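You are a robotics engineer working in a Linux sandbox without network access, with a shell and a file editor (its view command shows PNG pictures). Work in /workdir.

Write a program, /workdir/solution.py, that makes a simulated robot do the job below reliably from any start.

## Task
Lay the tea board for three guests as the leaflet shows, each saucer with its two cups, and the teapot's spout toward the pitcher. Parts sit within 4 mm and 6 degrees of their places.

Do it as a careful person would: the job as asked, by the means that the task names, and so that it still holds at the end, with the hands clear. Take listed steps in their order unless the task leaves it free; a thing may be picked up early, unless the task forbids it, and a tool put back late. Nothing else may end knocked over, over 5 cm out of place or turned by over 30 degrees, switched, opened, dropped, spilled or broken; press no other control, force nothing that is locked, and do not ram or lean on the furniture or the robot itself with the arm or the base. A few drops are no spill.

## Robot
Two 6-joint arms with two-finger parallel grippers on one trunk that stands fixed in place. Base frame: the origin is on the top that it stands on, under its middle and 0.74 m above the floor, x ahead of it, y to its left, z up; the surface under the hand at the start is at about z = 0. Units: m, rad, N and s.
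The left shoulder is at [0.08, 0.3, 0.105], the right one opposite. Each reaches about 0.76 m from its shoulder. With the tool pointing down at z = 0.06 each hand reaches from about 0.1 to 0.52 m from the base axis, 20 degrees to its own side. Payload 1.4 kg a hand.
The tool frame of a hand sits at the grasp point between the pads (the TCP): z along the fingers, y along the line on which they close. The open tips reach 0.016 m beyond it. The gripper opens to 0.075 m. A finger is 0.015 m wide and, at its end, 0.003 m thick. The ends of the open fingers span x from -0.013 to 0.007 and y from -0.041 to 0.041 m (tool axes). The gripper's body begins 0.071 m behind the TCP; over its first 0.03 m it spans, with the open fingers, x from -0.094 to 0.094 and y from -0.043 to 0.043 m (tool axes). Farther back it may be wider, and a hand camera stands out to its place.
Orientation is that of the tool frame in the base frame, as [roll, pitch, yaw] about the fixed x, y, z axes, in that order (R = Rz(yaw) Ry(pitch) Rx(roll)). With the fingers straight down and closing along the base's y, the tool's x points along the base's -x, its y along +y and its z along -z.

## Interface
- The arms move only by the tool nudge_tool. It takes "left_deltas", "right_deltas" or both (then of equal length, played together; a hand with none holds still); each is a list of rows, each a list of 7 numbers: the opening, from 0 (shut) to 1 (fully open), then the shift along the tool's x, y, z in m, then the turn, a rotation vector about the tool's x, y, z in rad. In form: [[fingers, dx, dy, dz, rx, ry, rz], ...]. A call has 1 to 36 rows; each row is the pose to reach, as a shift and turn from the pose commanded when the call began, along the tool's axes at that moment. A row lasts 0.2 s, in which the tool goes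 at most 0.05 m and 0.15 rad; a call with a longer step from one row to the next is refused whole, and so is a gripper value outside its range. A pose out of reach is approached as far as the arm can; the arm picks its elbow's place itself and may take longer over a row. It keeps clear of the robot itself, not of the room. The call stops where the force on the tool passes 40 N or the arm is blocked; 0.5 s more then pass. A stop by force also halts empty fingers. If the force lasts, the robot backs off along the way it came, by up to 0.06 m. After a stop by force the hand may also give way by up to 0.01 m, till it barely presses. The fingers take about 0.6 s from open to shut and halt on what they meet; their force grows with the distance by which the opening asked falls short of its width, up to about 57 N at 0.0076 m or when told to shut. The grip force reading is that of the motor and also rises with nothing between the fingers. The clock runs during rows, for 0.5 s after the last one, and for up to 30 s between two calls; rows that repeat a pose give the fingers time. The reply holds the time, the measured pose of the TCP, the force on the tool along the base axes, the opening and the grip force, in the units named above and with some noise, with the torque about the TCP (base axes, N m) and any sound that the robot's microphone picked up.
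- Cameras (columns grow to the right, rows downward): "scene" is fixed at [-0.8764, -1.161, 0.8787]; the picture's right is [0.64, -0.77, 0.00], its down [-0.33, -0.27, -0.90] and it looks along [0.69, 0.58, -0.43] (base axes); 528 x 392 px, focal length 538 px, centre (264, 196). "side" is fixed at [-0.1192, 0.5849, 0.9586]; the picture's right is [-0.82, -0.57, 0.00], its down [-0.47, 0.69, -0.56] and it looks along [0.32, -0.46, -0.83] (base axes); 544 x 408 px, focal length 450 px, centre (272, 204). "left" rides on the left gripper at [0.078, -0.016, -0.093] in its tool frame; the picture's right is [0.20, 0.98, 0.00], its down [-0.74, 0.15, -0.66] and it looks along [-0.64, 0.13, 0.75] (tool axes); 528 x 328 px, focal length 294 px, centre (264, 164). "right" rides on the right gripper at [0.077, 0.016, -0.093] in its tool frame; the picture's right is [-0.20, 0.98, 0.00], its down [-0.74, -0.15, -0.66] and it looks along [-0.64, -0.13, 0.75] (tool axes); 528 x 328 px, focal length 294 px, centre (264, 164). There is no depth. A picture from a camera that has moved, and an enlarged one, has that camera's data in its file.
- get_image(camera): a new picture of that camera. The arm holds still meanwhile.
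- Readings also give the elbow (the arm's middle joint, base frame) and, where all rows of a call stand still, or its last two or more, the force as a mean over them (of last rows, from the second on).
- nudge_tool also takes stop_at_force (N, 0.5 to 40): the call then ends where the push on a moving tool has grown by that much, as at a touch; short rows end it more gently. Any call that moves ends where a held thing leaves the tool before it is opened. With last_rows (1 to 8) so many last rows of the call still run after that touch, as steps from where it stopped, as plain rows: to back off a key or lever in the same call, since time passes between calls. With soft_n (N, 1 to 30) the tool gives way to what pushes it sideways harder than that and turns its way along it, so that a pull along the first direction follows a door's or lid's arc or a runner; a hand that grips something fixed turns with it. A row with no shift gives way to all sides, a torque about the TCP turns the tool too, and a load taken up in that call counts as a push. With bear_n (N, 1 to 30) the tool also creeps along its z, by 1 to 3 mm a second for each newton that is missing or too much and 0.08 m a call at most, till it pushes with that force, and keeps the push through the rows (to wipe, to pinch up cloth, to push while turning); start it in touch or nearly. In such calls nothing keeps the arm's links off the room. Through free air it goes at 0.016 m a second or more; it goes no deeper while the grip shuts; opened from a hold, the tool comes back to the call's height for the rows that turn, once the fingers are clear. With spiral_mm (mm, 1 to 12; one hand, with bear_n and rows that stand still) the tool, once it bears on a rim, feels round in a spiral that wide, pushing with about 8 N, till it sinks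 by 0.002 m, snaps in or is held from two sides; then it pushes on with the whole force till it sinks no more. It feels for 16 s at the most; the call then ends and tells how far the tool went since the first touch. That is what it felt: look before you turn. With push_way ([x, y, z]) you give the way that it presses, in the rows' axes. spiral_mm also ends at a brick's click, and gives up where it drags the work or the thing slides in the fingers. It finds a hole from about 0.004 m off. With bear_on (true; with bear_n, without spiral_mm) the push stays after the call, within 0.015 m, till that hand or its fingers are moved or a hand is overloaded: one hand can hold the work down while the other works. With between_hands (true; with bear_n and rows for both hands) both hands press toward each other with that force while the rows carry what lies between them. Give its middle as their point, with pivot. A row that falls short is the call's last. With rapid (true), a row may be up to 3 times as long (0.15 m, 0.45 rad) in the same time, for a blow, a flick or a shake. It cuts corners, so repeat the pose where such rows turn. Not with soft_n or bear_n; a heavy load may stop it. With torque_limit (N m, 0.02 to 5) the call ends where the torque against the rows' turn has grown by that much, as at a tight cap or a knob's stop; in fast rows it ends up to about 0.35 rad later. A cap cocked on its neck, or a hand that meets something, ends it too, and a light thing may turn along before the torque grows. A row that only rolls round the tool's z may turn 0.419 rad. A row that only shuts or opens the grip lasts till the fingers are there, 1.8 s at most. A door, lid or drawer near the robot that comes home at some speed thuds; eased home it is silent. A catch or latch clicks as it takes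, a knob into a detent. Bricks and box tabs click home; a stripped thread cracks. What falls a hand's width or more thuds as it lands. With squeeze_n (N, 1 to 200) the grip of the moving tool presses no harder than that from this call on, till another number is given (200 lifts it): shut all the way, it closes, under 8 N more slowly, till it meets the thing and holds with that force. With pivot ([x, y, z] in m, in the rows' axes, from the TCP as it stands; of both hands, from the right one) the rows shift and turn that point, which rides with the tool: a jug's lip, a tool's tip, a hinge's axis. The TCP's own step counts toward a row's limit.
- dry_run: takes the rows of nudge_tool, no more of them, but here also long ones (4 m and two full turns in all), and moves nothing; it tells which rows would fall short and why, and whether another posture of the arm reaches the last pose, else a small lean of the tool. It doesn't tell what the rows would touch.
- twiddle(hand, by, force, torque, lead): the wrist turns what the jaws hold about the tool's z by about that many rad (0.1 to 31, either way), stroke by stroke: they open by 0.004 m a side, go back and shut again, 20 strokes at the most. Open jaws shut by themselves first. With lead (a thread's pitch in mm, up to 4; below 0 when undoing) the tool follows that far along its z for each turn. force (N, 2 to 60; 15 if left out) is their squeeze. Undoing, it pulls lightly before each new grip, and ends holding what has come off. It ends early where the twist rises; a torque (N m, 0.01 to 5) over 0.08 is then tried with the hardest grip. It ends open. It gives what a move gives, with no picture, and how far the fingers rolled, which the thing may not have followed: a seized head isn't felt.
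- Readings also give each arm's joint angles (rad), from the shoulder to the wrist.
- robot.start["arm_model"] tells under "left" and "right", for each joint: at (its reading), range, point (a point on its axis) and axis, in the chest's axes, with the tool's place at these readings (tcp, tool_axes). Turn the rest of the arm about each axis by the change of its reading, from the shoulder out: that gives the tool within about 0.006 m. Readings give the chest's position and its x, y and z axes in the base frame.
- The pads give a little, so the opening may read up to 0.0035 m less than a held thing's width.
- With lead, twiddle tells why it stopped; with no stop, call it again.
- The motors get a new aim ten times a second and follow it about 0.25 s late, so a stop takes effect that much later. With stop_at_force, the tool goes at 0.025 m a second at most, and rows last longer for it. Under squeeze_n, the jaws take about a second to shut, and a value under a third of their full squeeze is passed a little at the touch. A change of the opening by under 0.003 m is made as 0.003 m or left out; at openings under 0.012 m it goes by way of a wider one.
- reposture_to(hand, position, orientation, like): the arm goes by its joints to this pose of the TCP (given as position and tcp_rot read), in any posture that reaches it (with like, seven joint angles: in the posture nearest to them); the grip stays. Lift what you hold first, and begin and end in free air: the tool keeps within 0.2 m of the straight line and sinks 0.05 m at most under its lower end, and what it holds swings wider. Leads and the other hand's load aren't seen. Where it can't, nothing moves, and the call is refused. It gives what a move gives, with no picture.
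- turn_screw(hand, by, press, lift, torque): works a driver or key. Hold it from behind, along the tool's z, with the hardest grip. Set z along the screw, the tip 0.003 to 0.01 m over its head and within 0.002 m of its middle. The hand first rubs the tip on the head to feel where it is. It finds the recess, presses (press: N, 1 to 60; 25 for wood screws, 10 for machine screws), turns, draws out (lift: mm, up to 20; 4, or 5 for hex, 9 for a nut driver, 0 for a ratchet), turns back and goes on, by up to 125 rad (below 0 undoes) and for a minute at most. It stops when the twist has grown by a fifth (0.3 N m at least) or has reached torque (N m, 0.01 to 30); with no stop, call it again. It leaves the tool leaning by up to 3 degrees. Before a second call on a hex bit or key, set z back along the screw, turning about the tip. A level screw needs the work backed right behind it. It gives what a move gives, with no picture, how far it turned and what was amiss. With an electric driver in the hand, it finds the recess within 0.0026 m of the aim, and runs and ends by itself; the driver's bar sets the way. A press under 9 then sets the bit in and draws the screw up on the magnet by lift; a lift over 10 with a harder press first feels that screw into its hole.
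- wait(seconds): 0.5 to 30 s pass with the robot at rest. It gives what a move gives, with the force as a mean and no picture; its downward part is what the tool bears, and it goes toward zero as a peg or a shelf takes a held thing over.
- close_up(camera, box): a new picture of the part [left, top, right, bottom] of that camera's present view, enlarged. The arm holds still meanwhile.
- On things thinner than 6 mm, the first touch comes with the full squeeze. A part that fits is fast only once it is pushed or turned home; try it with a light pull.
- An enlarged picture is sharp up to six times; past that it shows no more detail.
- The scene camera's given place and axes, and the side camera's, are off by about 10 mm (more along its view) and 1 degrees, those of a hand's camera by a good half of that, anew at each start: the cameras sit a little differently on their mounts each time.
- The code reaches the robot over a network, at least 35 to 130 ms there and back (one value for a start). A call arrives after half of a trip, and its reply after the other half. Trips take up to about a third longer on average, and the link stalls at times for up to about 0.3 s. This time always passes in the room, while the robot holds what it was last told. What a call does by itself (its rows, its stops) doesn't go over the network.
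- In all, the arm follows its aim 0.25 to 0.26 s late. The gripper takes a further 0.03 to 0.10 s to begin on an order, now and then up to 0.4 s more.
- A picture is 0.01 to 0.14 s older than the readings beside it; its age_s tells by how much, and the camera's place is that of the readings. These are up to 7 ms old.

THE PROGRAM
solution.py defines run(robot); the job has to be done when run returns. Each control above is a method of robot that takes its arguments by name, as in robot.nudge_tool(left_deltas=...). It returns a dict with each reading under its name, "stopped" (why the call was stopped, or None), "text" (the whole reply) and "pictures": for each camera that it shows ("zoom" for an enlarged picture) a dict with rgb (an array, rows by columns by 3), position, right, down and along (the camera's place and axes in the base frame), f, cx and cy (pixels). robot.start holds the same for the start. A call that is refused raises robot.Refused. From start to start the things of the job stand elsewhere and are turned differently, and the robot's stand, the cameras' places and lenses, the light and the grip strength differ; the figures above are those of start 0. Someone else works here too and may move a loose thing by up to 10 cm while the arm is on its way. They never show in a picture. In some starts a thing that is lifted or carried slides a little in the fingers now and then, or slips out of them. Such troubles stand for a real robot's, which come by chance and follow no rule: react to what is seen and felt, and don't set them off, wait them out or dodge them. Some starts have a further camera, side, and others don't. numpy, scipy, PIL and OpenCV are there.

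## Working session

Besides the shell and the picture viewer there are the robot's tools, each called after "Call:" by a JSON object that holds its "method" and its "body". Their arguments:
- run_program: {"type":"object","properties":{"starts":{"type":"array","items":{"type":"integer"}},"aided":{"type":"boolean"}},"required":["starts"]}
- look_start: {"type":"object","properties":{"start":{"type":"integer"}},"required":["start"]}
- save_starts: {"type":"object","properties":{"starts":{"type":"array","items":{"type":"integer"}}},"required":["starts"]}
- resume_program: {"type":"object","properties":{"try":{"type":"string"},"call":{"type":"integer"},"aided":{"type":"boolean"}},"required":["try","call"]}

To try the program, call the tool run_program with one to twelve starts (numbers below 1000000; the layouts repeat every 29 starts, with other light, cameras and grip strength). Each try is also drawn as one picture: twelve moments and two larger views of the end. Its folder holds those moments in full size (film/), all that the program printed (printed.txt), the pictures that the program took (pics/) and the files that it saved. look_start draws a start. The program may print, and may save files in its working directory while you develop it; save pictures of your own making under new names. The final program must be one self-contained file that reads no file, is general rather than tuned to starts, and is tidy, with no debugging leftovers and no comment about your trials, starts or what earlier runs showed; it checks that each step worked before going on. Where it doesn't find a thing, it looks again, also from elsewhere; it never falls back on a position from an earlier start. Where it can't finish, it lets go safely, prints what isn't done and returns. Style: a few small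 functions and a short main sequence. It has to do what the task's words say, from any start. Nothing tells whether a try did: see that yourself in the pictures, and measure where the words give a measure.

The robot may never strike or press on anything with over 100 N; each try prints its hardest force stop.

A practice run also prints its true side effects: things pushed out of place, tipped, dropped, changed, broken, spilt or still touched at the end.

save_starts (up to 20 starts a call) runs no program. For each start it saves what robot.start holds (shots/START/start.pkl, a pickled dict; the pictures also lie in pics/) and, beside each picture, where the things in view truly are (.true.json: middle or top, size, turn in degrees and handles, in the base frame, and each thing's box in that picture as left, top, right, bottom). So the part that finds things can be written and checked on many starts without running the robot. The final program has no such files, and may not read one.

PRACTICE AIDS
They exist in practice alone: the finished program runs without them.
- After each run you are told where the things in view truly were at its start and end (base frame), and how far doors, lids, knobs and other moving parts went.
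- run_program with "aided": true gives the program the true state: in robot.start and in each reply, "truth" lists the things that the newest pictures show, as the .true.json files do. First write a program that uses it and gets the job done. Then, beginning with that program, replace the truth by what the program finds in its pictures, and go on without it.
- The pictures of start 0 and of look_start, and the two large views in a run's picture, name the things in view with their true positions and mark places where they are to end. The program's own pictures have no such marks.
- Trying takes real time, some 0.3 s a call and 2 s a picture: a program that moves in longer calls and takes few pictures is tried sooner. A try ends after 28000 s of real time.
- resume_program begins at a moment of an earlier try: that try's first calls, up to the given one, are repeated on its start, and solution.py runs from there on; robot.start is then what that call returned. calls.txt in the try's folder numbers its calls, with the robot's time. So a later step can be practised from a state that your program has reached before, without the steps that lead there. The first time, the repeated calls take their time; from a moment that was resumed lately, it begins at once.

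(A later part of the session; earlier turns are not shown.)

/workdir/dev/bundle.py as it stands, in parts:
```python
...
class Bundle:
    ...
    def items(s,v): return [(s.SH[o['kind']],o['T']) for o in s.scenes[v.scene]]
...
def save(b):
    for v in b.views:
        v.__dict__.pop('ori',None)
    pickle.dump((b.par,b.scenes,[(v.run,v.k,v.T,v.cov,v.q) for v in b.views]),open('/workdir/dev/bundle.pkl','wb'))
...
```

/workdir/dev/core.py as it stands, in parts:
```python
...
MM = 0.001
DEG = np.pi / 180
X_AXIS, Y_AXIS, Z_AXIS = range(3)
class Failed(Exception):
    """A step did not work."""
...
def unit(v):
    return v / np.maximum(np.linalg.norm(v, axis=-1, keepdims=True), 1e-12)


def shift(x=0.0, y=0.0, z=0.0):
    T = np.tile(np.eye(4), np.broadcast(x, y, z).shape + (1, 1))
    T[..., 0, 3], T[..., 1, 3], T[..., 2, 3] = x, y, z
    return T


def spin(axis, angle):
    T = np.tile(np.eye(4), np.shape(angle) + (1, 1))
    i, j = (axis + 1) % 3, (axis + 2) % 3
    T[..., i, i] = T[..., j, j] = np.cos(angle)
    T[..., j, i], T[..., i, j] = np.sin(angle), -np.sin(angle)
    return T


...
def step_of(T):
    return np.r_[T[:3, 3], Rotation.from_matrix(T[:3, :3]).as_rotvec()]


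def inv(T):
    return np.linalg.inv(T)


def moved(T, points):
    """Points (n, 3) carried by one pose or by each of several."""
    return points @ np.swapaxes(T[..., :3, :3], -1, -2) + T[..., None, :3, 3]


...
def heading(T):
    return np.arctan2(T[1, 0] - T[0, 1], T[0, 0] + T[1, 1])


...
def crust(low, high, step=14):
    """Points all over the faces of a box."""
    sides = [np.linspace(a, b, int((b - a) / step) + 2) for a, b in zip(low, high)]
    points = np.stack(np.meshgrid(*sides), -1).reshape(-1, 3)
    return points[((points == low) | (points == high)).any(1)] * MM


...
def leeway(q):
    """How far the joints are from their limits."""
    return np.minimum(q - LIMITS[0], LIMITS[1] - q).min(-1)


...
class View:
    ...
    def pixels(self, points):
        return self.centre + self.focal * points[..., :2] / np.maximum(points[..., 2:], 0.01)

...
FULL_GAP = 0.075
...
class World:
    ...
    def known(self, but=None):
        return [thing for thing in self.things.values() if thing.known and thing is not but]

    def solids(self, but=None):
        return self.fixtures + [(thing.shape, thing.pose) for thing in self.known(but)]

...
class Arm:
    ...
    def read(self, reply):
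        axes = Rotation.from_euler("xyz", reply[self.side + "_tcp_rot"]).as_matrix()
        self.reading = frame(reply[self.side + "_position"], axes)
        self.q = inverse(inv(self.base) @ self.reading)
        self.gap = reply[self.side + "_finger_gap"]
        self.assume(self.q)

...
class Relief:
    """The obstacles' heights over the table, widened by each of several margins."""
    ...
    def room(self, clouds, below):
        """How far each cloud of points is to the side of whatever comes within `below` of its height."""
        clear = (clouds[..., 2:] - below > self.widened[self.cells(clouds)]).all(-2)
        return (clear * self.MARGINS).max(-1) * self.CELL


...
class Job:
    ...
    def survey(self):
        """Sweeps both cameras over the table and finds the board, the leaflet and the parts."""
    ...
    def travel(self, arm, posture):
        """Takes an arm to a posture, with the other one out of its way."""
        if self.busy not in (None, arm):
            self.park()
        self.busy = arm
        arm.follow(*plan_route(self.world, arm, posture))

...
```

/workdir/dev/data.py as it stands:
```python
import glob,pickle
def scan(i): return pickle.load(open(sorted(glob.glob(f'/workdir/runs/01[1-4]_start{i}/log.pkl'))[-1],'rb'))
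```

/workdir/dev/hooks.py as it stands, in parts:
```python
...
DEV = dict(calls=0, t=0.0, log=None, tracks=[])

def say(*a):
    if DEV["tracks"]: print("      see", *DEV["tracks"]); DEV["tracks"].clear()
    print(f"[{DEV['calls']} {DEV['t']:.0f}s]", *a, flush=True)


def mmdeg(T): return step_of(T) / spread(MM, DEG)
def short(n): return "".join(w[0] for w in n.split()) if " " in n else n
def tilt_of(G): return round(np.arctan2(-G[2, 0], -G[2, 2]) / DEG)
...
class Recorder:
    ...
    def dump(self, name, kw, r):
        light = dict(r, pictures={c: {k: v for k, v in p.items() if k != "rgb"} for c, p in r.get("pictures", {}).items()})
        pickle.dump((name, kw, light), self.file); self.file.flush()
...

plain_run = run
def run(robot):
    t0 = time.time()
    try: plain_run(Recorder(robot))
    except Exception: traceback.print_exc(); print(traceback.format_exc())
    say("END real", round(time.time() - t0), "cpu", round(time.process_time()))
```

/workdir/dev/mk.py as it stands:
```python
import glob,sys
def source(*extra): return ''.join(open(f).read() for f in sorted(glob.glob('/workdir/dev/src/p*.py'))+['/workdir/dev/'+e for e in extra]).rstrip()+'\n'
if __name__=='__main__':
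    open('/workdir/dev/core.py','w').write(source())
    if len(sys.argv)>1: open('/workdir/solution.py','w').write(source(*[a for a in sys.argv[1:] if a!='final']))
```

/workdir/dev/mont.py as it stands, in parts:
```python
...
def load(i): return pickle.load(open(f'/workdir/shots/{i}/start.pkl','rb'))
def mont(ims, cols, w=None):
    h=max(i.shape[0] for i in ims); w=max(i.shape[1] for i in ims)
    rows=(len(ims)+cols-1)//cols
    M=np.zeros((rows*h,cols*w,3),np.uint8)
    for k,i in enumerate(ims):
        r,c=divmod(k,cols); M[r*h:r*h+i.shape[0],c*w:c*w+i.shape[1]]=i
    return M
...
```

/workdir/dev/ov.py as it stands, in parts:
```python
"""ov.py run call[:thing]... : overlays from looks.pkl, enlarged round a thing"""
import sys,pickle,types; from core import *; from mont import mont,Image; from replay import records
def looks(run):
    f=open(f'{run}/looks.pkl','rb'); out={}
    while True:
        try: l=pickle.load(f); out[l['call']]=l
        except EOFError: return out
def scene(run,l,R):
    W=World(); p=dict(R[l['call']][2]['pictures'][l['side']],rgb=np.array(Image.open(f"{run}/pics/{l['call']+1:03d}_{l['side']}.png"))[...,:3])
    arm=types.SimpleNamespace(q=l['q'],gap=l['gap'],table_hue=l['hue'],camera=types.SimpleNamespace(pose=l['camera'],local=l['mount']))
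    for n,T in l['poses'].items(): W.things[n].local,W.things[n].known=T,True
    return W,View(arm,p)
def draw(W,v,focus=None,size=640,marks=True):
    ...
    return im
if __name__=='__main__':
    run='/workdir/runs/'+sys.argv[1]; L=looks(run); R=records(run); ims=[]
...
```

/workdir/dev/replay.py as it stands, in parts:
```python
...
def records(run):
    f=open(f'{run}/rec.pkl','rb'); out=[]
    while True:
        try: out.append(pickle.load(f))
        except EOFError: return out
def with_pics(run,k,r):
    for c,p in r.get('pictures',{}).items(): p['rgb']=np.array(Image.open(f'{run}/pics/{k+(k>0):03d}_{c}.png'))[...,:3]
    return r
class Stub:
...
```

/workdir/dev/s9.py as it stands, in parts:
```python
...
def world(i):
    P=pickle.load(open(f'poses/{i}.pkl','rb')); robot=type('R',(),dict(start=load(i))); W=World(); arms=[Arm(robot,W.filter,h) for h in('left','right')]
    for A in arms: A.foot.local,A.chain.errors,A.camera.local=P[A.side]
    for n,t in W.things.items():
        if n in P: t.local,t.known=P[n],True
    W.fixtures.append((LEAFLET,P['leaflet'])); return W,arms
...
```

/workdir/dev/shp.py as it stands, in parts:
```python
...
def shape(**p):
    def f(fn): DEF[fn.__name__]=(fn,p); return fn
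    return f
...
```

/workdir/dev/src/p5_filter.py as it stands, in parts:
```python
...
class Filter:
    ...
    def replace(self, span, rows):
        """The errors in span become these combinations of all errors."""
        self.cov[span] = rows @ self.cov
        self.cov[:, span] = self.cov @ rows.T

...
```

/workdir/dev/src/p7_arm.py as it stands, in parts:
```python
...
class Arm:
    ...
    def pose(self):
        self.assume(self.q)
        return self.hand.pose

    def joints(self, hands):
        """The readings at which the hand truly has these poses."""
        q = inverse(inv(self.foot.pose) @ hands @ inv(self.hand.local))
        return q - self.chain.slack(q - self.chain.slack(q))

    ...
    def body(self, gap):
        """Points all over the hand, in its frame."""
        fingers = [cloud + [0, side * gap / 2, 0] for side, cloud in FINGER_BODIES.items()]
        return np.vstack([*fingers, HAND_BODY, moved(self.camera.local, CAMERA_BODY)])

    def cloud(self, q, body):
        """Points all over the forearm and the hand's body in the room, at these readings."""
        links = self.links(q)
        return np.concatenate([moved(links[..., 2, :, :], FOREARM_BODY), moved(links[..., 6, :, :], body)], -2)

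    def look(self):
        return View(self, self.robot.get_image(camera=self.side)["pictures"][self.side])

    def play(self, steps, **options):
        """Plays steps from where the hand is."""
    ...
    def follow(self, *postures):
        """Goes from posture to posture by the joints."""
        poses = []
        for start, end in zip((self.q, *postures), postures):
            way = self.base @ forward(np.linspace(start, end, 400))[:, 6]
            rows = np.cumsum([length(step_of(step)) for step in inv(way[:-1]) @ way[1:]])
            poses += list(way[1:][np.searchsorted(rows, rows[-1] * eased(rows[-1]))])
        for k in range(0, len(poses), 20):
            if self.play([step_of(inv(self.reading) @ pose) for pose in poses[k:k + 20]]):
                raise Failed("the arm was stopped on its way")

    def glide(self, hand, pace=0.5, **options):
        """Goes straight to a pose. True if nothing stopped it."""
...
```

View /workdir/dev/a.png

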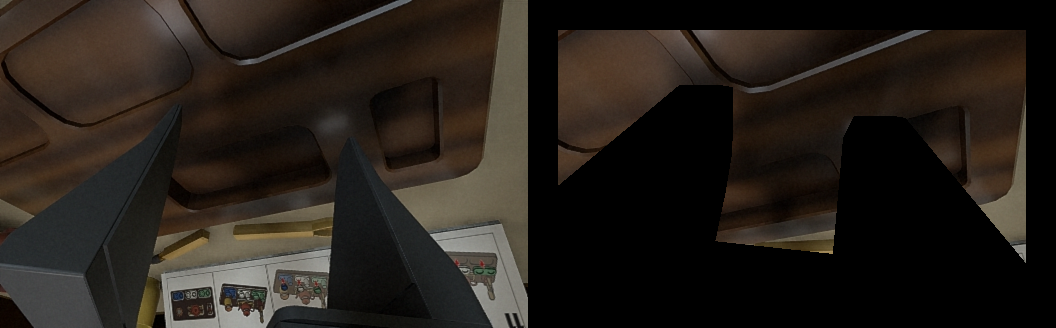

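```bash
cd /workdir/runs; ls 018_start1/pics | grep png | head -40 | tr '\n' ' '; ls 018_start1/pics | wc -l; grep -n get_image 018_start1/calls.txt | head -24 | cut -d' ' -f1 | tr '\n' ' '; grep -c get_image 018_start1/calls.txt; du -sh 018_start1
```

```text
000_left.png 000_right.png 000_scene.png 000_side.png 004_left.png 006_left.png 008_left.png 011_left.png 013_left.png 017_left.png 019_left.png 022_left.png 024_left.png 026_left.png 030_right.png 032_right.png 035_right.png 037_right.png 039_right.png 043_right.png 045_right.png 048_right.png 050_right.png 052_right.png 055_right.png 057_right.png 065_right.png 067_right.png 069_right.png 076_right.png 079_right.png 082_right.png 084_right.png 092_right.png 094_right.png 096_right.png 101_right.png 105_right.png 107_right.png 109_right.png 254
3:3 5:5 7:7 9:9 11:11 14:14 16:16 18:18 20:20 22:22 25:25 27:27 29:29 31:31 33:33 36:36 38:38 40:40 42:42 44:44 46:46 48:48 54:54 56:56 123
33M	018_start1
```

```bash
cd /workdir/dev; python - <<'E'
s=open('replay.py').read()
s=s.replace('''def with_pics(run,k,r):
    for c,p in r.get('pictures',{}).items(): p['rgb']=np.array(Image.open(f'{run}/pics/{k+(k>0):03d}_{c}.png'))[...,:3]
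''','''import functools,glob
@functools.cache
def files(run):
    F=sorted((f for f in glob.glob(f'{run}/pics/*.png') if '/000_' not in f),key=lambda f:int(os.path.basename(f).split('_')[0]))
    return dict(zip([k for k,r in enumerate(records(run)) if r[0] in('get_image','close_up')],F))
def with_pics(run,k,r):
    for c,p in r.get('pictures',{}).items(): p['rgb']=np.array(Image.open(files(run)[k] if k else f'{run}/pics/000_{c}.png'))[...,:3]
''')
open('replay.py','w').write(s)
s=open('ov.py').read()
s=s.replace('''Image.open(f"{run}/pics/{l['call']+1:03d}_{l['side']}.png")''','''Image.open(files(run)[l['call']])''').replace('import records','import records,files')
open('ov.py','w').write(s)
E
export OMP_NUM_THREADS=1 OPENBLAS_NUM_THREADS=1; (python replay.py ../runs/018_start1 & python replay.py ../runs/018_start2; wait); python ov.py 018_start1 136:teapot 158:teapot 158r:teapot 172:lid 204:teapot 204r:teapot
```

```text
replay ends at 368 nudge_tool
Not done: the teapot is not in its place
```

View /workdir/dev/a.png

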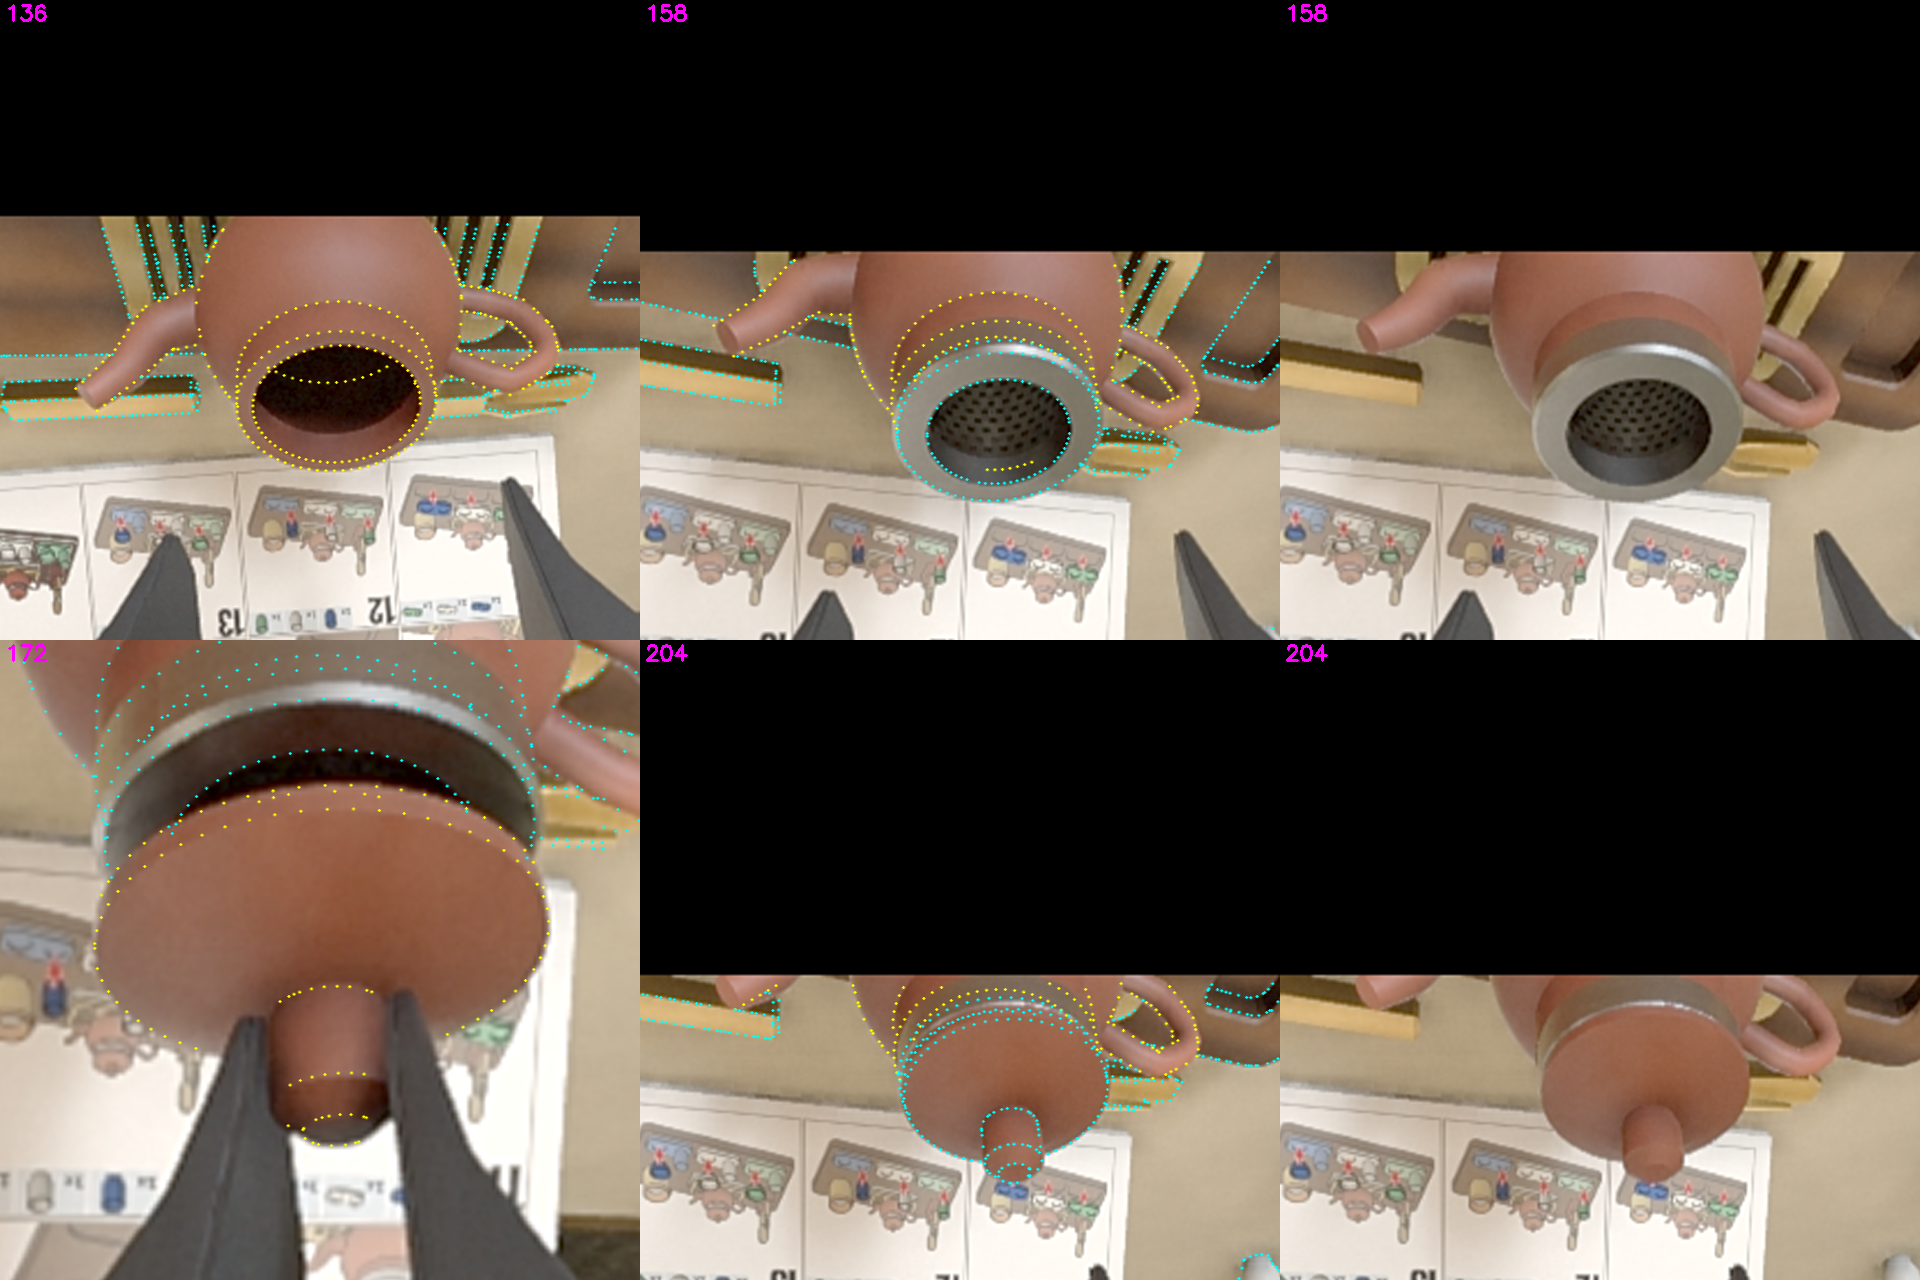

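```bash
cd /workdir/dev; python - <<'E'
from data import scan; from mont import *
L,t=scan(1); print([l[0] for l in L[-2:]]); z=L[-1][4]; print({k:v for k,v in z.items() if k!='rgb'},z['rgb'].shape)
Image.fromarray(np.ascontiguousarray(z['rgb'][::-1,::-1])).save('a.png')
import json; j=json.load(open('/workdir/shots/1/pics/000_scene.true.json')); 
for t in (j if isinstance(j,list) else j['things']): print({k:v for k,v in t.items() if k!='box'})
E
```

```text
['leaflet', 'zoom']
{'position': array([ 0.2655, -0.2156,  0.193 ]), 'right': array([-0.0251,  0.9951,  0.0959]), 'down': array([ 0.3662, -0.0802,  0.9271]), 'along': array([ 0.9302,  0.0584, -0.3625]), 'f': 644.0, 'cx': 211.5, 'cy': 168.4, 'age_s': 0.045} (328, 528, 3)
{'name': 'drip pan', 'centre': [0.219, -0.392, 0.015], 'size': [0.124, 0.058, 0.03], 'yaw': 138.0, 'tilt': 0, 'foot_top_z': [0.0, 0.03]}
{'name': 'bamboo grate', 'centre': [0.353, -0.359, 0.009], 'size': [0.124, 0.058, 0.018], 'yaw': -86.0, 'tilt': 0, 'foot_top_z': [0.0, 0.018]}
{'name': 'clay teapot', 'centre': [0.458, -0.374, 0.031], 'size': [0.137, 0.075, 0.061], 'yaw': -83.0, 'tilt': 0, 'foot_top_z': [0.0, 0.061]}
{'name': 'teapot infuser', 'centre': [0.333, -0.596, 0.024], 'size': [0.052, 0.052, 0.048], 'yaw': -152.0, 'tilt': 0, 'foot_top_z': [0.0, 0.048]}
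{'name': 'clay lid', 'centre': [0.518, -0.562, 0.016], 'size': [0.052, 0.052, 0.032], 'yaw': -24.0, 'tilt': 0, 'foot_top_z': [0.0, 0.032]}
{'name': 'sharing pitcher', 'centre': [0.341, -0.498, 0.033], 'size': [0.057, 0.057, 0.066], 'yaw': -101.0, 'tilt': 0, 'foot_top_z': [0.0, 0.066]}
{'name': 'copper strainer', 'centre': [0.598, -0.469, 0.01], 'size': [0.058, 0.058, 0.019], 'yaw': -58.0, 'tilt': 0, 'foot_top_z': [0.0, 0.019]}
{'name': 'tool block', 'centre': [0.249, -0.499, 0.025], 'size': [0.03, 0.066, 0.05], 'yaw': 107.0, 'tilt': 0, 'foot_top_z': [0.0, 0.05]}
{'name': 'bamboo scoop', 'centre': [0.521, -0.011, 0.006], 'size': [0.022, 0.012, 0.138], 'yaw': 4.0, 'tilt': 90, 'foot_top_z': [0.0, 0.012]}
{'name': 'pot brush', 'centre': [0.517, -0.195, 0.006], 'size': [0.012, 0.012, 0.13], 'yaw': -178.0, 'tilt': 90, 'foot_top_z': [0.0, 0.012]}
{'name': 'green oblong saucer', 'centre': [0.195, -0.047, 0.008], 'size': [0.098, 0.05, 0.015], 'yaw': -10.0, 'tilt': 0, 'foot_top_z': [0.0, 0.015]}
{'name': 'green tasting cup', 'centre': [0.199, 0.12, 0.015], 'size': [0.047, 0.045, 0.03], 'yaw': 102.0, 'tilt': 0, 'foot_top_z': [0.0, 0.03]}
{'name': 'green aroma cup', 'centre': [0.494, 0.291, 0.025], 'size': [0.032, 0.03, 0.05], 'yaw': -70.0, 'tilt': 0, 'foot_top_z': [0.0, 0.05]}
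{'name': 'white oblong saucer', 'centre': [0.105, 0.109, 0.008], 'size': [0.098, 0.05, 0.015], 'yaw': 60.0, 'tilt': 0, 'foot_top_z': [0.0, 0.015]}
{'name': 'white tasting cup', 'centre': [0.377, 0.189, 0.015], 'size': [0.047, 0.045, 0.03], 'yaw': 27.0, 'tilt': 0, 'foot_top_z': [0.0, 0.03]}
{'name': 'white aroma cup', 'centre': [0.674, 0.226, 0.025], 'size': [0.032, 0.03, 0.05], 'yaw': -50.0, 'tilt': 0, 'foot_top_z': [0.0, 0.05]}
```

View /workdir/dev/a.png

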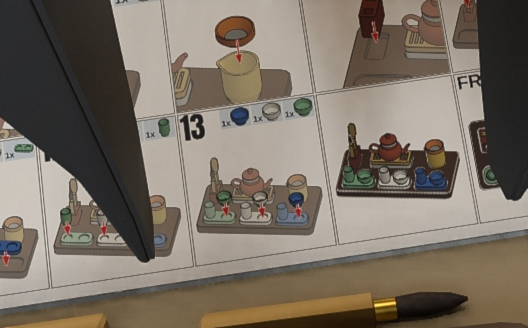

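```bash
cd /workdir/dev; python - <<'E'
s=open('hooks.py').read()
s=s.replace('''plain_run = run
''','''def dump_look(job, arm, seen={}):
    if "looks" not in DEV: DEV["looks"] = open("looks.pkl", "wb")
    pickle.dump(dict(call=DEV["calls"], side=arm.side, q=arm.q, gap=arm.gap, mount=arm.camera.local, camera=arm.camera.pose, hue=arm.table_hue, load=arm.load and arm.load.name, poses={t.name: t.pose for t in job.world.known()}, seen={t.name: v for t, v in seen.items()}), DEV["looks"]); DEV["looks"].flush()


plain_look = Job.look
def dumped_look(job, arm, *a, **k):
    out = plain_look(job, arm, *a, **k); dump_look(job, arm, out[1]); return out
Job.look = dumped_look
plain_run = run
''')
open('hooks.py','w').write(s)
s=open('src/p7_arm.py').read()
s=s.replace('''        poses = []
        for start, end in zip((self.q, *postures), postures):
''','''        poses = []
        for start, end in zip((self.q, *postures), postures):
''')
s=s.replace('''        for k in range(0, len(poses), 20):
            if self.play([step_of(inv(self.reading) @ pose) for pose in poses[k:k + 20]]):
                raise Failed("the arm was stopped on its way")
''','''        for k in range(0, len(poses), 20):
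            steps = [step_of(inv(self.reading) @ pose) for pose in poses[k:k + 20]]
            if self.play([steps[0] / 2, *steps]):
                raise Failed("the arm was stopped on its way")
''')
open('src/p7_arm.py','w').write(s)
E
cat > probe_zoom.py <<'E'


def vantage(job, point, distance, elevation, azimuth=None, avoid=()):
    relief, options = Relief(job.world.solids()), []
    turns, tilts = np.arange(0, 360, 15)[:, None] * DEG, np.arange(-35, 66, 4) * DEG
    for arm in job.arms:
        aim = (arm.camera.local @ shift(0, -0.25 * distance, distance))[:3, 3]
        hands = shift(*point) @ spin(Z_AXIS, turns) @ spin(Y_AXIS, np.pi - tilts) @ shift(*-aim)
        q = arm.joints(hands)
        for i, j in np.argwhere(leeway(q) > 0.05):
            eye = (hands[i, j] @ arm.camera.local)[:3, 3]; d = unit(eye - point); az = np.arctan2(d[1], d[0])
            cost = abs(np.arcsin(d[2]) - elevation) * 3 + (arm is not job.busy) * 0.2 + sum(np.cos(az - a) > 0.8 for a in avoid) * 0.6
            if azimuth is not None: cost += 1 - np.cos(az - azimuth)
            options.append((cost, az, arm, q[i, j], eye))
    for cost, az, arm, q, eye in sorted(options, key=lambda o: o[0]):
        if relief.room(arm.cloud(q, arm.body(FULL_GAP)), 0.012) > 0.012 and relief.room(np.linspace(eye, point, 20)[:14], 0.004) > 0.009: return arm, q, az
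    return None, None, None


def zoom(job, arm, points, pad=8):
    view = job.look(arm)[0]; u = view.pixels(moved(inv(arm.camera.pose), points)); lo, hi = u.min(0) - pad, u.max(0) + pad
    w = max(hi[0] - lo[0], (hi[1] - lo[1]) * 528 / 328); half = np.minimum(np.array([w, w * 328 / 528]) / 2, [263, 163]); c = np.clip((lo + hi) / 2, half, view.size - half)
    job.robot.close_up(camera=arm.side, box=[int(v) for v in (*(c - half), *(c + half))]); dump_look(job, arm)


def plain_run(robot):
    job = Job(robot); job.survey(); T = job.world.things
    for arm in job.arms: arm.opening = 1.0
    def visit(name, points, d, el, az=None, avoid=()):
        arm, q, az = vantage(job, (points.min(0) + points.max(0)) / 2, d, el * DEG, az, avoid)
        if arm is None: say("no view", name, el); return 9
        try: job.travel(arm, q); zoom(job, arm, points); say("ZOOM", name, el)
        except Failed as e: say("failed", name, e)
        return az
    names = [n for n in T if n != "board" and not n.startswith(("white", "blue")) or n == "blue saucer"]
    for n in sorted(names, key=lambda n: T[n].pose[1, 3]):
        if not T[n].known: continue
        seen = []
        for el in (15, 45, 75): seen.append(visit(n, moved(T[n].pose, T[n].shape.skin), 0.19, el, avoid=seen))
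    for x, y, r in ((41, 25, 65), (41, 140, 36), (41, -118, 28), (-61, 0, 50), (-61, 113, 50), (-61, -113, 50)):
        seen = []
        for el in (45, 80): seen.append(visit("board", moved(T["board"].pose, crust((x - min(r, 36), y - r, 15), (x + min(r, 36), y + r, 25))), 0.2, el, avoid=seen))
    L = job.world.fixtures[-1][1]
    for y, h in ((-170, 45), (-170, 120), (-90, 45)):
        visit("leaflet", moved(L, np.array([[k * 0.41, y + s, k] for k in (h - 32, h + 32) for s in (-35, 35)]) * MM), 0.24, 28, heading(L) + np.pi)
E
python mk.py hooks.py probe_zoom.py
```

```text
(no output)
```

Call:
{"method": "run_program", "body": {"starts": [1,13], "aided": true}}

```text
start 1: the program ran to its end; ended at 436 s after 242 calls; force stops 0; side effects: none; picture: runs/019_start1/film.png
truly, at the start (base frame, m): drip pan middle [0.219, -0.392, 0.015], turned 138.0 degrees; bamboo grate middle [0.353, -0.359, 0.009], turned -86.0 degrees; clay teapot middle [0.458, -0.374, 0.031], turned -83.0 degrees; teapot infuser middle [0.333, -0.596, 0.024], turned -152.0 degrees; clay lid middle [0.518, -0.562, 0.016], turned -24.0 degrees; sharing pitcher middle [0.341, -0.498, 0.033], turned -101.0 degrees; copper strainer middle [0.598, -0.469, 0.01], turned -58.0 degrees; tool block middle [0.249, -0.499, 0.025], turned 107.0 degrees; bamboo scoop middle [0.521, -0.011, 0.006], turned 4.0 degrees; pot brush middle [0.517, -0.195, 0.006], turned -178.0 degrees; green oblong saucer middle [0.195, -0.047, 0.008], turned -10.0 degrees; green tasting cup middle [0.199, 0.12, 0.015], turned 102.0 degrees; green aroma cup middle [0.494, 0.291, 0.025], turned -70.0 degrees; white oblong saucer middle [0.105, 0.109, 0.008], turned 60.0 degrees; white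 tasting cup middle [0.377, 0.189, 0.015], turned 27.0 degrees; white aroma cup middle [0.674, 0.226, 0.025], turned -50.0 degrees
truly, at the end (base frame, m): drip pan middle [0.219, -0.392, 0.015], turned 138.0 degrees; bamboo grate middle [0.353, -0.359, 0.009], turned -86.0 degrees; clay teapot middle [0.458, -0.374, 0.031], turned -83.0 degrees; teapot infuser middle [0.333, -0.596, 0.024], turned -152.0 degrees; clay lid middle [0.572, -0.54, 0.016], turned -25.0 degrees; sharing pitcher middle [0.341, -0.498, 0.033], turned -101.0 degrees; copper strainer middle [0.598, -0.469, 0.01], turned -58.0 degrees; tool block middle [0.249, -0.499, 0.025], turned 107.0 degrees; bamboo scoop middle [0.521, -0.011, 0.006], turned 4.0 degrees; pot brush middle [0.517, -0.195, 0.006], turned -178.0 degrees; green oblong saucer middle [0.195, -0.047, 0.008], turned -10.0 degrees; green tasting cup middle [0.199, 0.12, 0.015], turned 102.0 degrees; green aroma cup middle [0.494, 0.291, 0.025], turned -70.0 degrees; white oblong saucer middle [0.105, 0.109, 0.008], turned 60.0 degrees; white tasting cup middle [0.377, 0.189, 0.015], turned 27.0 degrees; white aroma cup middle [0.674, 0.226, 0.025], turned -50.0 degrees
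/12 bs:60/0.82/0.8/3
[158 292s] 
[159 292s] ZOOM green tasting cup 15
      see gtc:181/0.91/1.0/4 board:614/0.85/0.9/5 bs:236/0.94/1.0/6 gs:209/0.92/1.0/5 wtc:30/0.91/0.8/1
[161 297s] 
[162 297s] ZOOM green tasting cup 45
      see gtc:174/0.82/1.0/2 ws:153/0.86/0.9/6 bs:262/0.93/1.0/3 gs:39/0.94/0.9/2
[165 304s] 
[166 304s] ZOOM green tasting cup 75
[166 304s] route tight 3
      see bs:255/0.79/0.9/22 gtc:66/0.74/1.0/3 wtc:142/0.72/0.5/14 bac:53/0.82/0.8/1
[169 311s] 
[170 311s] ZOOM blue saucer 15
      see bs:286/0.85/0.9/25 wtc:147/0.89/0.9/3 gtc:95/0.86/0.9/6 ws:20/0.88/0.2/1
[174 326s] 
[175 326s] ZOOM blue saucer 45
      see bs:249/0.93/1.0/1 bac:92/0.69/0.8/7
[178 335s] 
[179 335s] ZOOM blue saucer 75
      see gac:104/0.81/0.9/11 btc:133/0.76/1.0/5
[181 340s] 
[182 340s] ZOOM green aroma cup 15
      see gac:130/0.78/0.8/6 bac:91/0.79/0.7/8
[184 344s] 
[185 344s] ZOOM green aroma cup 45
      see gac:139/0.79/0.5/4 btc:139/0.84/0.9/2 wtc:62/0.86/0.5/2 bac:79/0.69/0.5/8
[188 352s] 
[189 352s] ZOOM green aroma cup 75
      see board:799/0.86/0.9/5 scoop:255/0.87/0.9/8 brush:110/0.94/0.7/3
[192 359s] 
[193 359s] ZOOM board 45
      see board:811/0.75/0.6/18 scoop:90/0.99/1.0/3 brush:45/0.92/0.9/1 gs:100/0.84/0.9/5
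[196 365s] 
[197 365s] ZOOM board 80
      see board:505/0.92/0.9/3 scoop:212/0.91/0.9/5 wtc:130/0.91/0.8/1 btc:91/0.83/0.9/5
[199 370s] 
[200 370s] ZOOM board 45
      see board:684/0.90/0.8/1 scoop:188/0.90/0.7/13 brush:65/0.89/0.7/2 wtc:52/0.94/0.7/0
[203 379s] 
[204 379s] ZOOM board 80
      see board:779/0.80/1.0/2 brush:122/0.94/0.7/4 scoop:94/0.87/1.0/1
[208 391s] 
[209 391s] ZOOM board 45
      see board:574/0.79/0.7/6 brush:162/0.96/0.8/5
[211 395s] 
[212 395s] ZOOM board 80
      see board:1412/0.87/0.9/2 brush:35/0.97/0.8/1 scoop:59/0.91/0.8/3
[215 401s] 
[216 401s] ZOOM board 45
      see board:634/0.83/0.8/15 gs:295/0.87/0.9/2
[218 406s] 
[219 406s] ZOOM board 80
      see board:1073/0.85/0.9/5 wtc:130/0.90/0.9/1
[222 413s] 
[223 413s] ZOOM board 45
      see board:782/0.82/0.8/22 gs:230/0.89/1.0/4
[225 417s] 
[226 417s] ZOOM board 80
      see board:986/0.89/0.9/6 grate:411/0.86/0.9/2 teapot:41/0.88/1.0/1
[228 422s] 
[229 422s] ZOOM board 45
      see board:549/0.84/0.7/20 grate:212/0.84/1.0/2 pan:83/0.91/0.1/3
[231 426s] 
[232 426s] ZOOM board 80
      see teapot:28/0.98/1.0/1 strainer:164/0.79/1.0/1
[235 432s] 
[236 432s] ZOOM leaflet 28
[239 434s] ZOOM leaflet 28
[242 436s] ZOOM leaflet 28
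[242 436s] END real 415 cpu 70

start 13: the program ran to its end; ended at 443 s after 244 calls; force stops 0; side effects: none; picture: runs/019_start13/film.png
truly, at the start (base frame, m): drip pan middle [0.193, -0.031, 0.015], turned -134.0 degrees; bamboo grate middle [0.325, -0.076, 0.009], turned -75.0 degrees; clay teapot middle [0.465, -0.082, 0.031], turned -88.0 degrees; teapot infuser middle [0.124, -0.174, 0.024], turned 74.0 degrees; clay lid middle [0.346, -0.269, 0.016], turned 165.0 degrees; sharing pitcher middle [0.551, -0.025, 0.033], turned -95.0 degrees; copper strainer middle [0.56, -0.208, 0.01], turned -31.0 degrees; tool block middle [0.465, -0.244, 0.025], turned 148.0 degrees; bamboo scoop middle [0.529, 0.297, 0.006], turned 23.0 degrees; pot brush middle [0.552, 0.131, 0.006], turned -169.0 degrees; green oblong saucer middle [0.361, 0.471, 0.008], turned 89.0 degrees; green tasting cup middle [0.173, 0.271, 0.015], turned -146.0 degrees; green aroma cup middle [0.579, 0.603, 0.025], turned 127.0 degrees; white oblong saucer middle [0.513, 0.459, 0.008], turned -78.0 degrees; white tasting cup middle [0.295, 0.574, 0.015], turned -99.0 degrees; white aroma cup middle [0.652, 0.477, 0.025], turned 47.0 degrees
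truly, at the end (base frame, m): drip pan middle [0.193, -0.031, 0.015], turned -134.0 degrees; bamboo grate middle [0.325, -0.076, 0.009], turned -75.0 degrees; clay teapot middle [0.465, -0.082, 0.031], turned -88.0 degrees; teapot infuser middle [0.124, -0.174, 0.024], turned 74.0 degrees; clay lid middle [0.271, -0.304, 0.016], turned 154.0 degrees; sharing pitcher middle [0.551, -0.025, 0.033], turned -95.0 degrees; copper strainer middle [0.56, -0.208, 0.01], turned -31.0 degrees; tool block middle [0.465, -0.244, 0.025], turned 148.0 degrees; bamboo scoop middle [0.529, 0.297, 0.006], turned 23.0 degrees; pot brush middle [0.552, 0.131, 0.006], turned -169.0 degrees; green oblong saucer middle [0.361, 0.471, 0.008], turned 89.0 degrees; green tasting cup middle [0.173, 0.271, 0.015], turned -146.0 degrees; green aroma cup middle [0.579, 0.603, 0.025], turned 127.0 degrees; white oblong saucer middle [0.513, 0.459, 0.008], turned -78.0 degrees; white tasting cup middle [0.295, 0.574, 0.015], turned -99.0 degrees; white aroma cup middle [0.652, 0.477, 0.025], turned 47.0 degrees
[171 340s] ZOOM blue saucer 15
      see bs:316/0.87/0.9/4 gs:183/0.92/1.0/7 wtc:62/0.83/0.9/6
[174 346s] 
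[175 346s] ZOOM blue saucer 45
      see bs:319/0.78/1.0/9 wtc:47/0.83/0.8/1
[177 349s] 
[178 349s] ZOOM blue saucer 75
      see gs:268/0.84/1.0/12 board:324/0.79/0.5/15 wtc:130/0.65/0.8/8 btc:132/0.77/0.8/6 ws:117/0.91/0.9/12
[181 356s] 
[182 356s] ZOOM green saucer 15
      see gs:309/0.92/0.9/1 btc:40/0.87/1.0/2 board:549/0.87/0.8/7 ws:247/0.93/1.0/2
[184 361s] 
[185 361s] ZOOM green saucer 45
      see gs:280/0.87/1.0/5 btc:150/0.83/0.9/3 ws:127/0.97/1.0/1 wtc:62/0.80/0.5/2 bs:123/0.92/0.9/15
[188 368s] 
[189 368s] ZOOM green saucer 75
      see gac:101/0.79/1.0/18 wac:102/0.66/0.9/7
[191 373s] 
[192 373s] ZOOM green aroma cup 15
      see gac:115/0.81/1.0/11
[194 376s] 
[195 376s] ZOOM green aroma cup 45
      see gac:116/0.80/1.0/7 wac:98/0.89/0.9/14
[197 379s] 
[198 379s] ZOOM green aroma cup 75
      see board:703/0.92/0.8/5 brush:103/0.93/0.8/3 scoop:125/0.92/0.9/3
[200 384s] 
[201 384s] ZOOM board 45
      see board:942/0.74/0.6/9 scoop:125/0.96/1.0/5 brush:33/0.86/0.8/1
[203 388s] 
[204 388s] ZOOM board 80
      see board:471/0.93/0.9/5 gs:277/0.93/1.0/2 scoop:136/0.81/0.8/5 brush:69/0.93/0.9/2 ws:108/0.94/0.9/2
[206 393s] 
[207 393s] ZOOM board 45
      see board:718/0.78/0.6/5 gs:171/0.87/1.0/4 ws:136/0.94/1.0/3 scoop:110/0.72/1.0/9
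[209 398s] 
[210 398s] ZOOM board 80
      see board:543/0.93/0.9/9 teapot:187/0.94/1.0/2 brush:79/0.97/0.9/1 pitcher:51/0.86/0.6/3 scoop:153/0.89/0.9/5
[213 404s] 
[214 404s] ZOOM board 45
      see board:757/0.76/0.7/17 brush:79/0.95/0.8/1
[216 409s] 
[217 409s] ZOOM board 80
      see board:1034/0.88/0.9/8 gtc:48/0.84/0.8/2
[219 412s] 
[220 412s] ZOOM board 45
      see board:670/0.84/0.6/20 gtc:174/0.89/0.9/2
[222 417s] 
[223 417s] ZOOM board 80
      see board:739/0.91/0.9/10 gs:100/0.93/1.0/4 bs:147/0.92/1.0/9
[225 420s] 
[226 420s] ZOOM board 45
      see board:604/0.82/0.5/7 gs:129/0.96/1.0/1 bs:106/0.88/1.0/4 gtc:174/0.91/0.9/2
[228 423s] 
[229 423s] ZOOM board 80
      see board:1191/0.88/0.9/6 grate:307/0.87/1.0/3 teapot:108/0.86/1.0/2
[231 428s] 
[232 428s] ZOOM board 45
      see board:643/0.86/0.6/17
[234 433s] 
[235 433s] ZOOM board 80
      see pitcher:146/0.66/0.7/8 brush:182/0.95/0.8/6
[237 438s] 
[238 438s] ZOOM leaflet 28
[241 440s] ZOOM leaflet 28
      see brush:81/0.91/0.9/13 scoop:75/0.99/1.0/2 pitcher:83/0.64/0.9/3
[243 442s] 
[244 442s] ZOOM leaflet 28
[244 442s] END real 423 cpu 69
```

```bash
cd /workdir/dev; python - <<'E'
s=open('hooks.py').read()
a=s.index('def say'); b=s.index('def mmdeg')
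s=s[:a]+'''def say(*a):
    if DEV["log"] is None: DEV["log"] = open("log.txt", "w")
    if DEV["tracks"]: print("      see", *DEV["tracks"], file=DEV["log"]); DEV["tracks"].clear()
    if a != ("",): print(f"[{DEV['calls']} {DEV['t']:.0f}s]", *a, flush=True, file=DEV["log"])


'''+s[b:]
s=s.replace('except Exception: traceback.print_exc(); print(traceback.format_exc())','except Exception: say(traceback.format_exc()); print("CRASH", traceback.format_exc()[-200:])')
open('hooks.py','w').write(s)
s=open('ov.py').read()
s=s.replace("p=dict(R[l['call']][2]['pictures'][l['side']],","p=dict(next(iter(R[l['call']][2]['pictures'].values())),")
open('ov.py','w').write(s)
E
cat > zv.py <<'E'
from ov import *
import re
def zooms(run):
    return [(int(m[1]),m[2],int(m[3])) for m in re.finditer(r'\[(\d+) \d+s\] ZOOM (.*) (\d+)',open(run+'/printed.txt').read())]
if __name__=='__main__':
    ims=[]
    for run in ('/workdir/runs/019_start1','/workdir/runs/019_start13'):
        L=looks(run); R=records(run)
        for c,n,e in zooms(run):
            if n in [a.replace('_',' ') for a in sys.argv[2:]]:
                im=draw(*scene(run,L[c],R),None,528,marks=sys.argv[1]=='1'); im=np.ascontiguousarray(im[::-1,::-1]); cv2.putText(im,f'{run[-2:]} {c}',(5,20),0,.5,(255,0,255),1); ims.append(im)
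    Image.fromarray(mont(ims,3)).save('a.png')
E
python zv.py 0 leaflet green_saucer
```

```text
(no output)
```

View /workdir/dev/a.png

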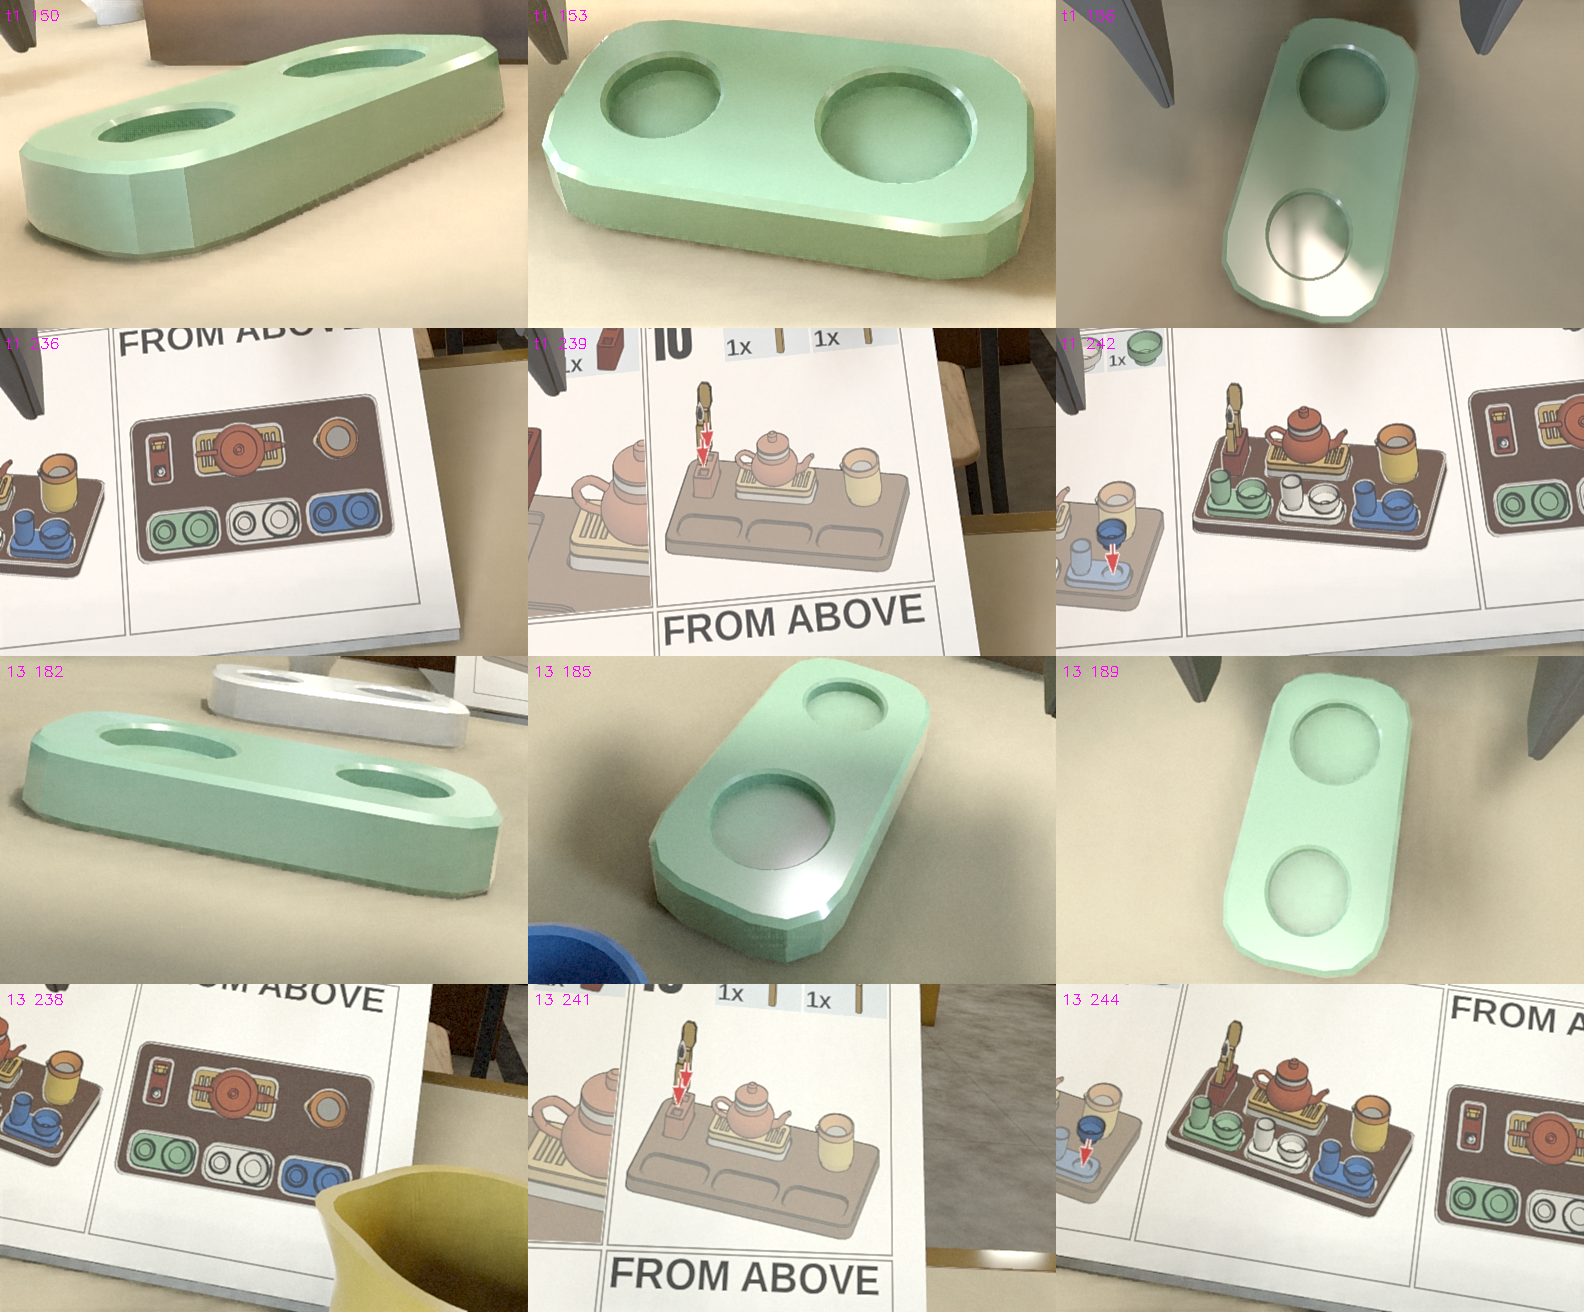

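```bash
cd /workdir/dev; python - <<'E'
from zv import *
out=[]
for run,cs in (('/workdir/runs/019_start1',[(236,160,460-328,40),(239,176,412-328,40),(242,178,415-328,40)]),('/workdir/runs/019_start13',[(238,158,1080-984,40),(241,158,1050-984,40),(244,172,1050-984,40)])):
    for c,x,y,r in cs:
        im=np.array(Image.open(files(run)[c]))[::-1,::-1,:3]; out.append(cv2.resize(np.ascontiguousarray(im[max(y-r,0):y+r,x-r:x+r]),None,fx=5,fy=5,interpolation=cv2.INTER_CUBIC))
Image.fromarray(mont(out,3)).save('b.png')
E
python zv.py 1 teapot infuser lid
```

```text
(no output)
```

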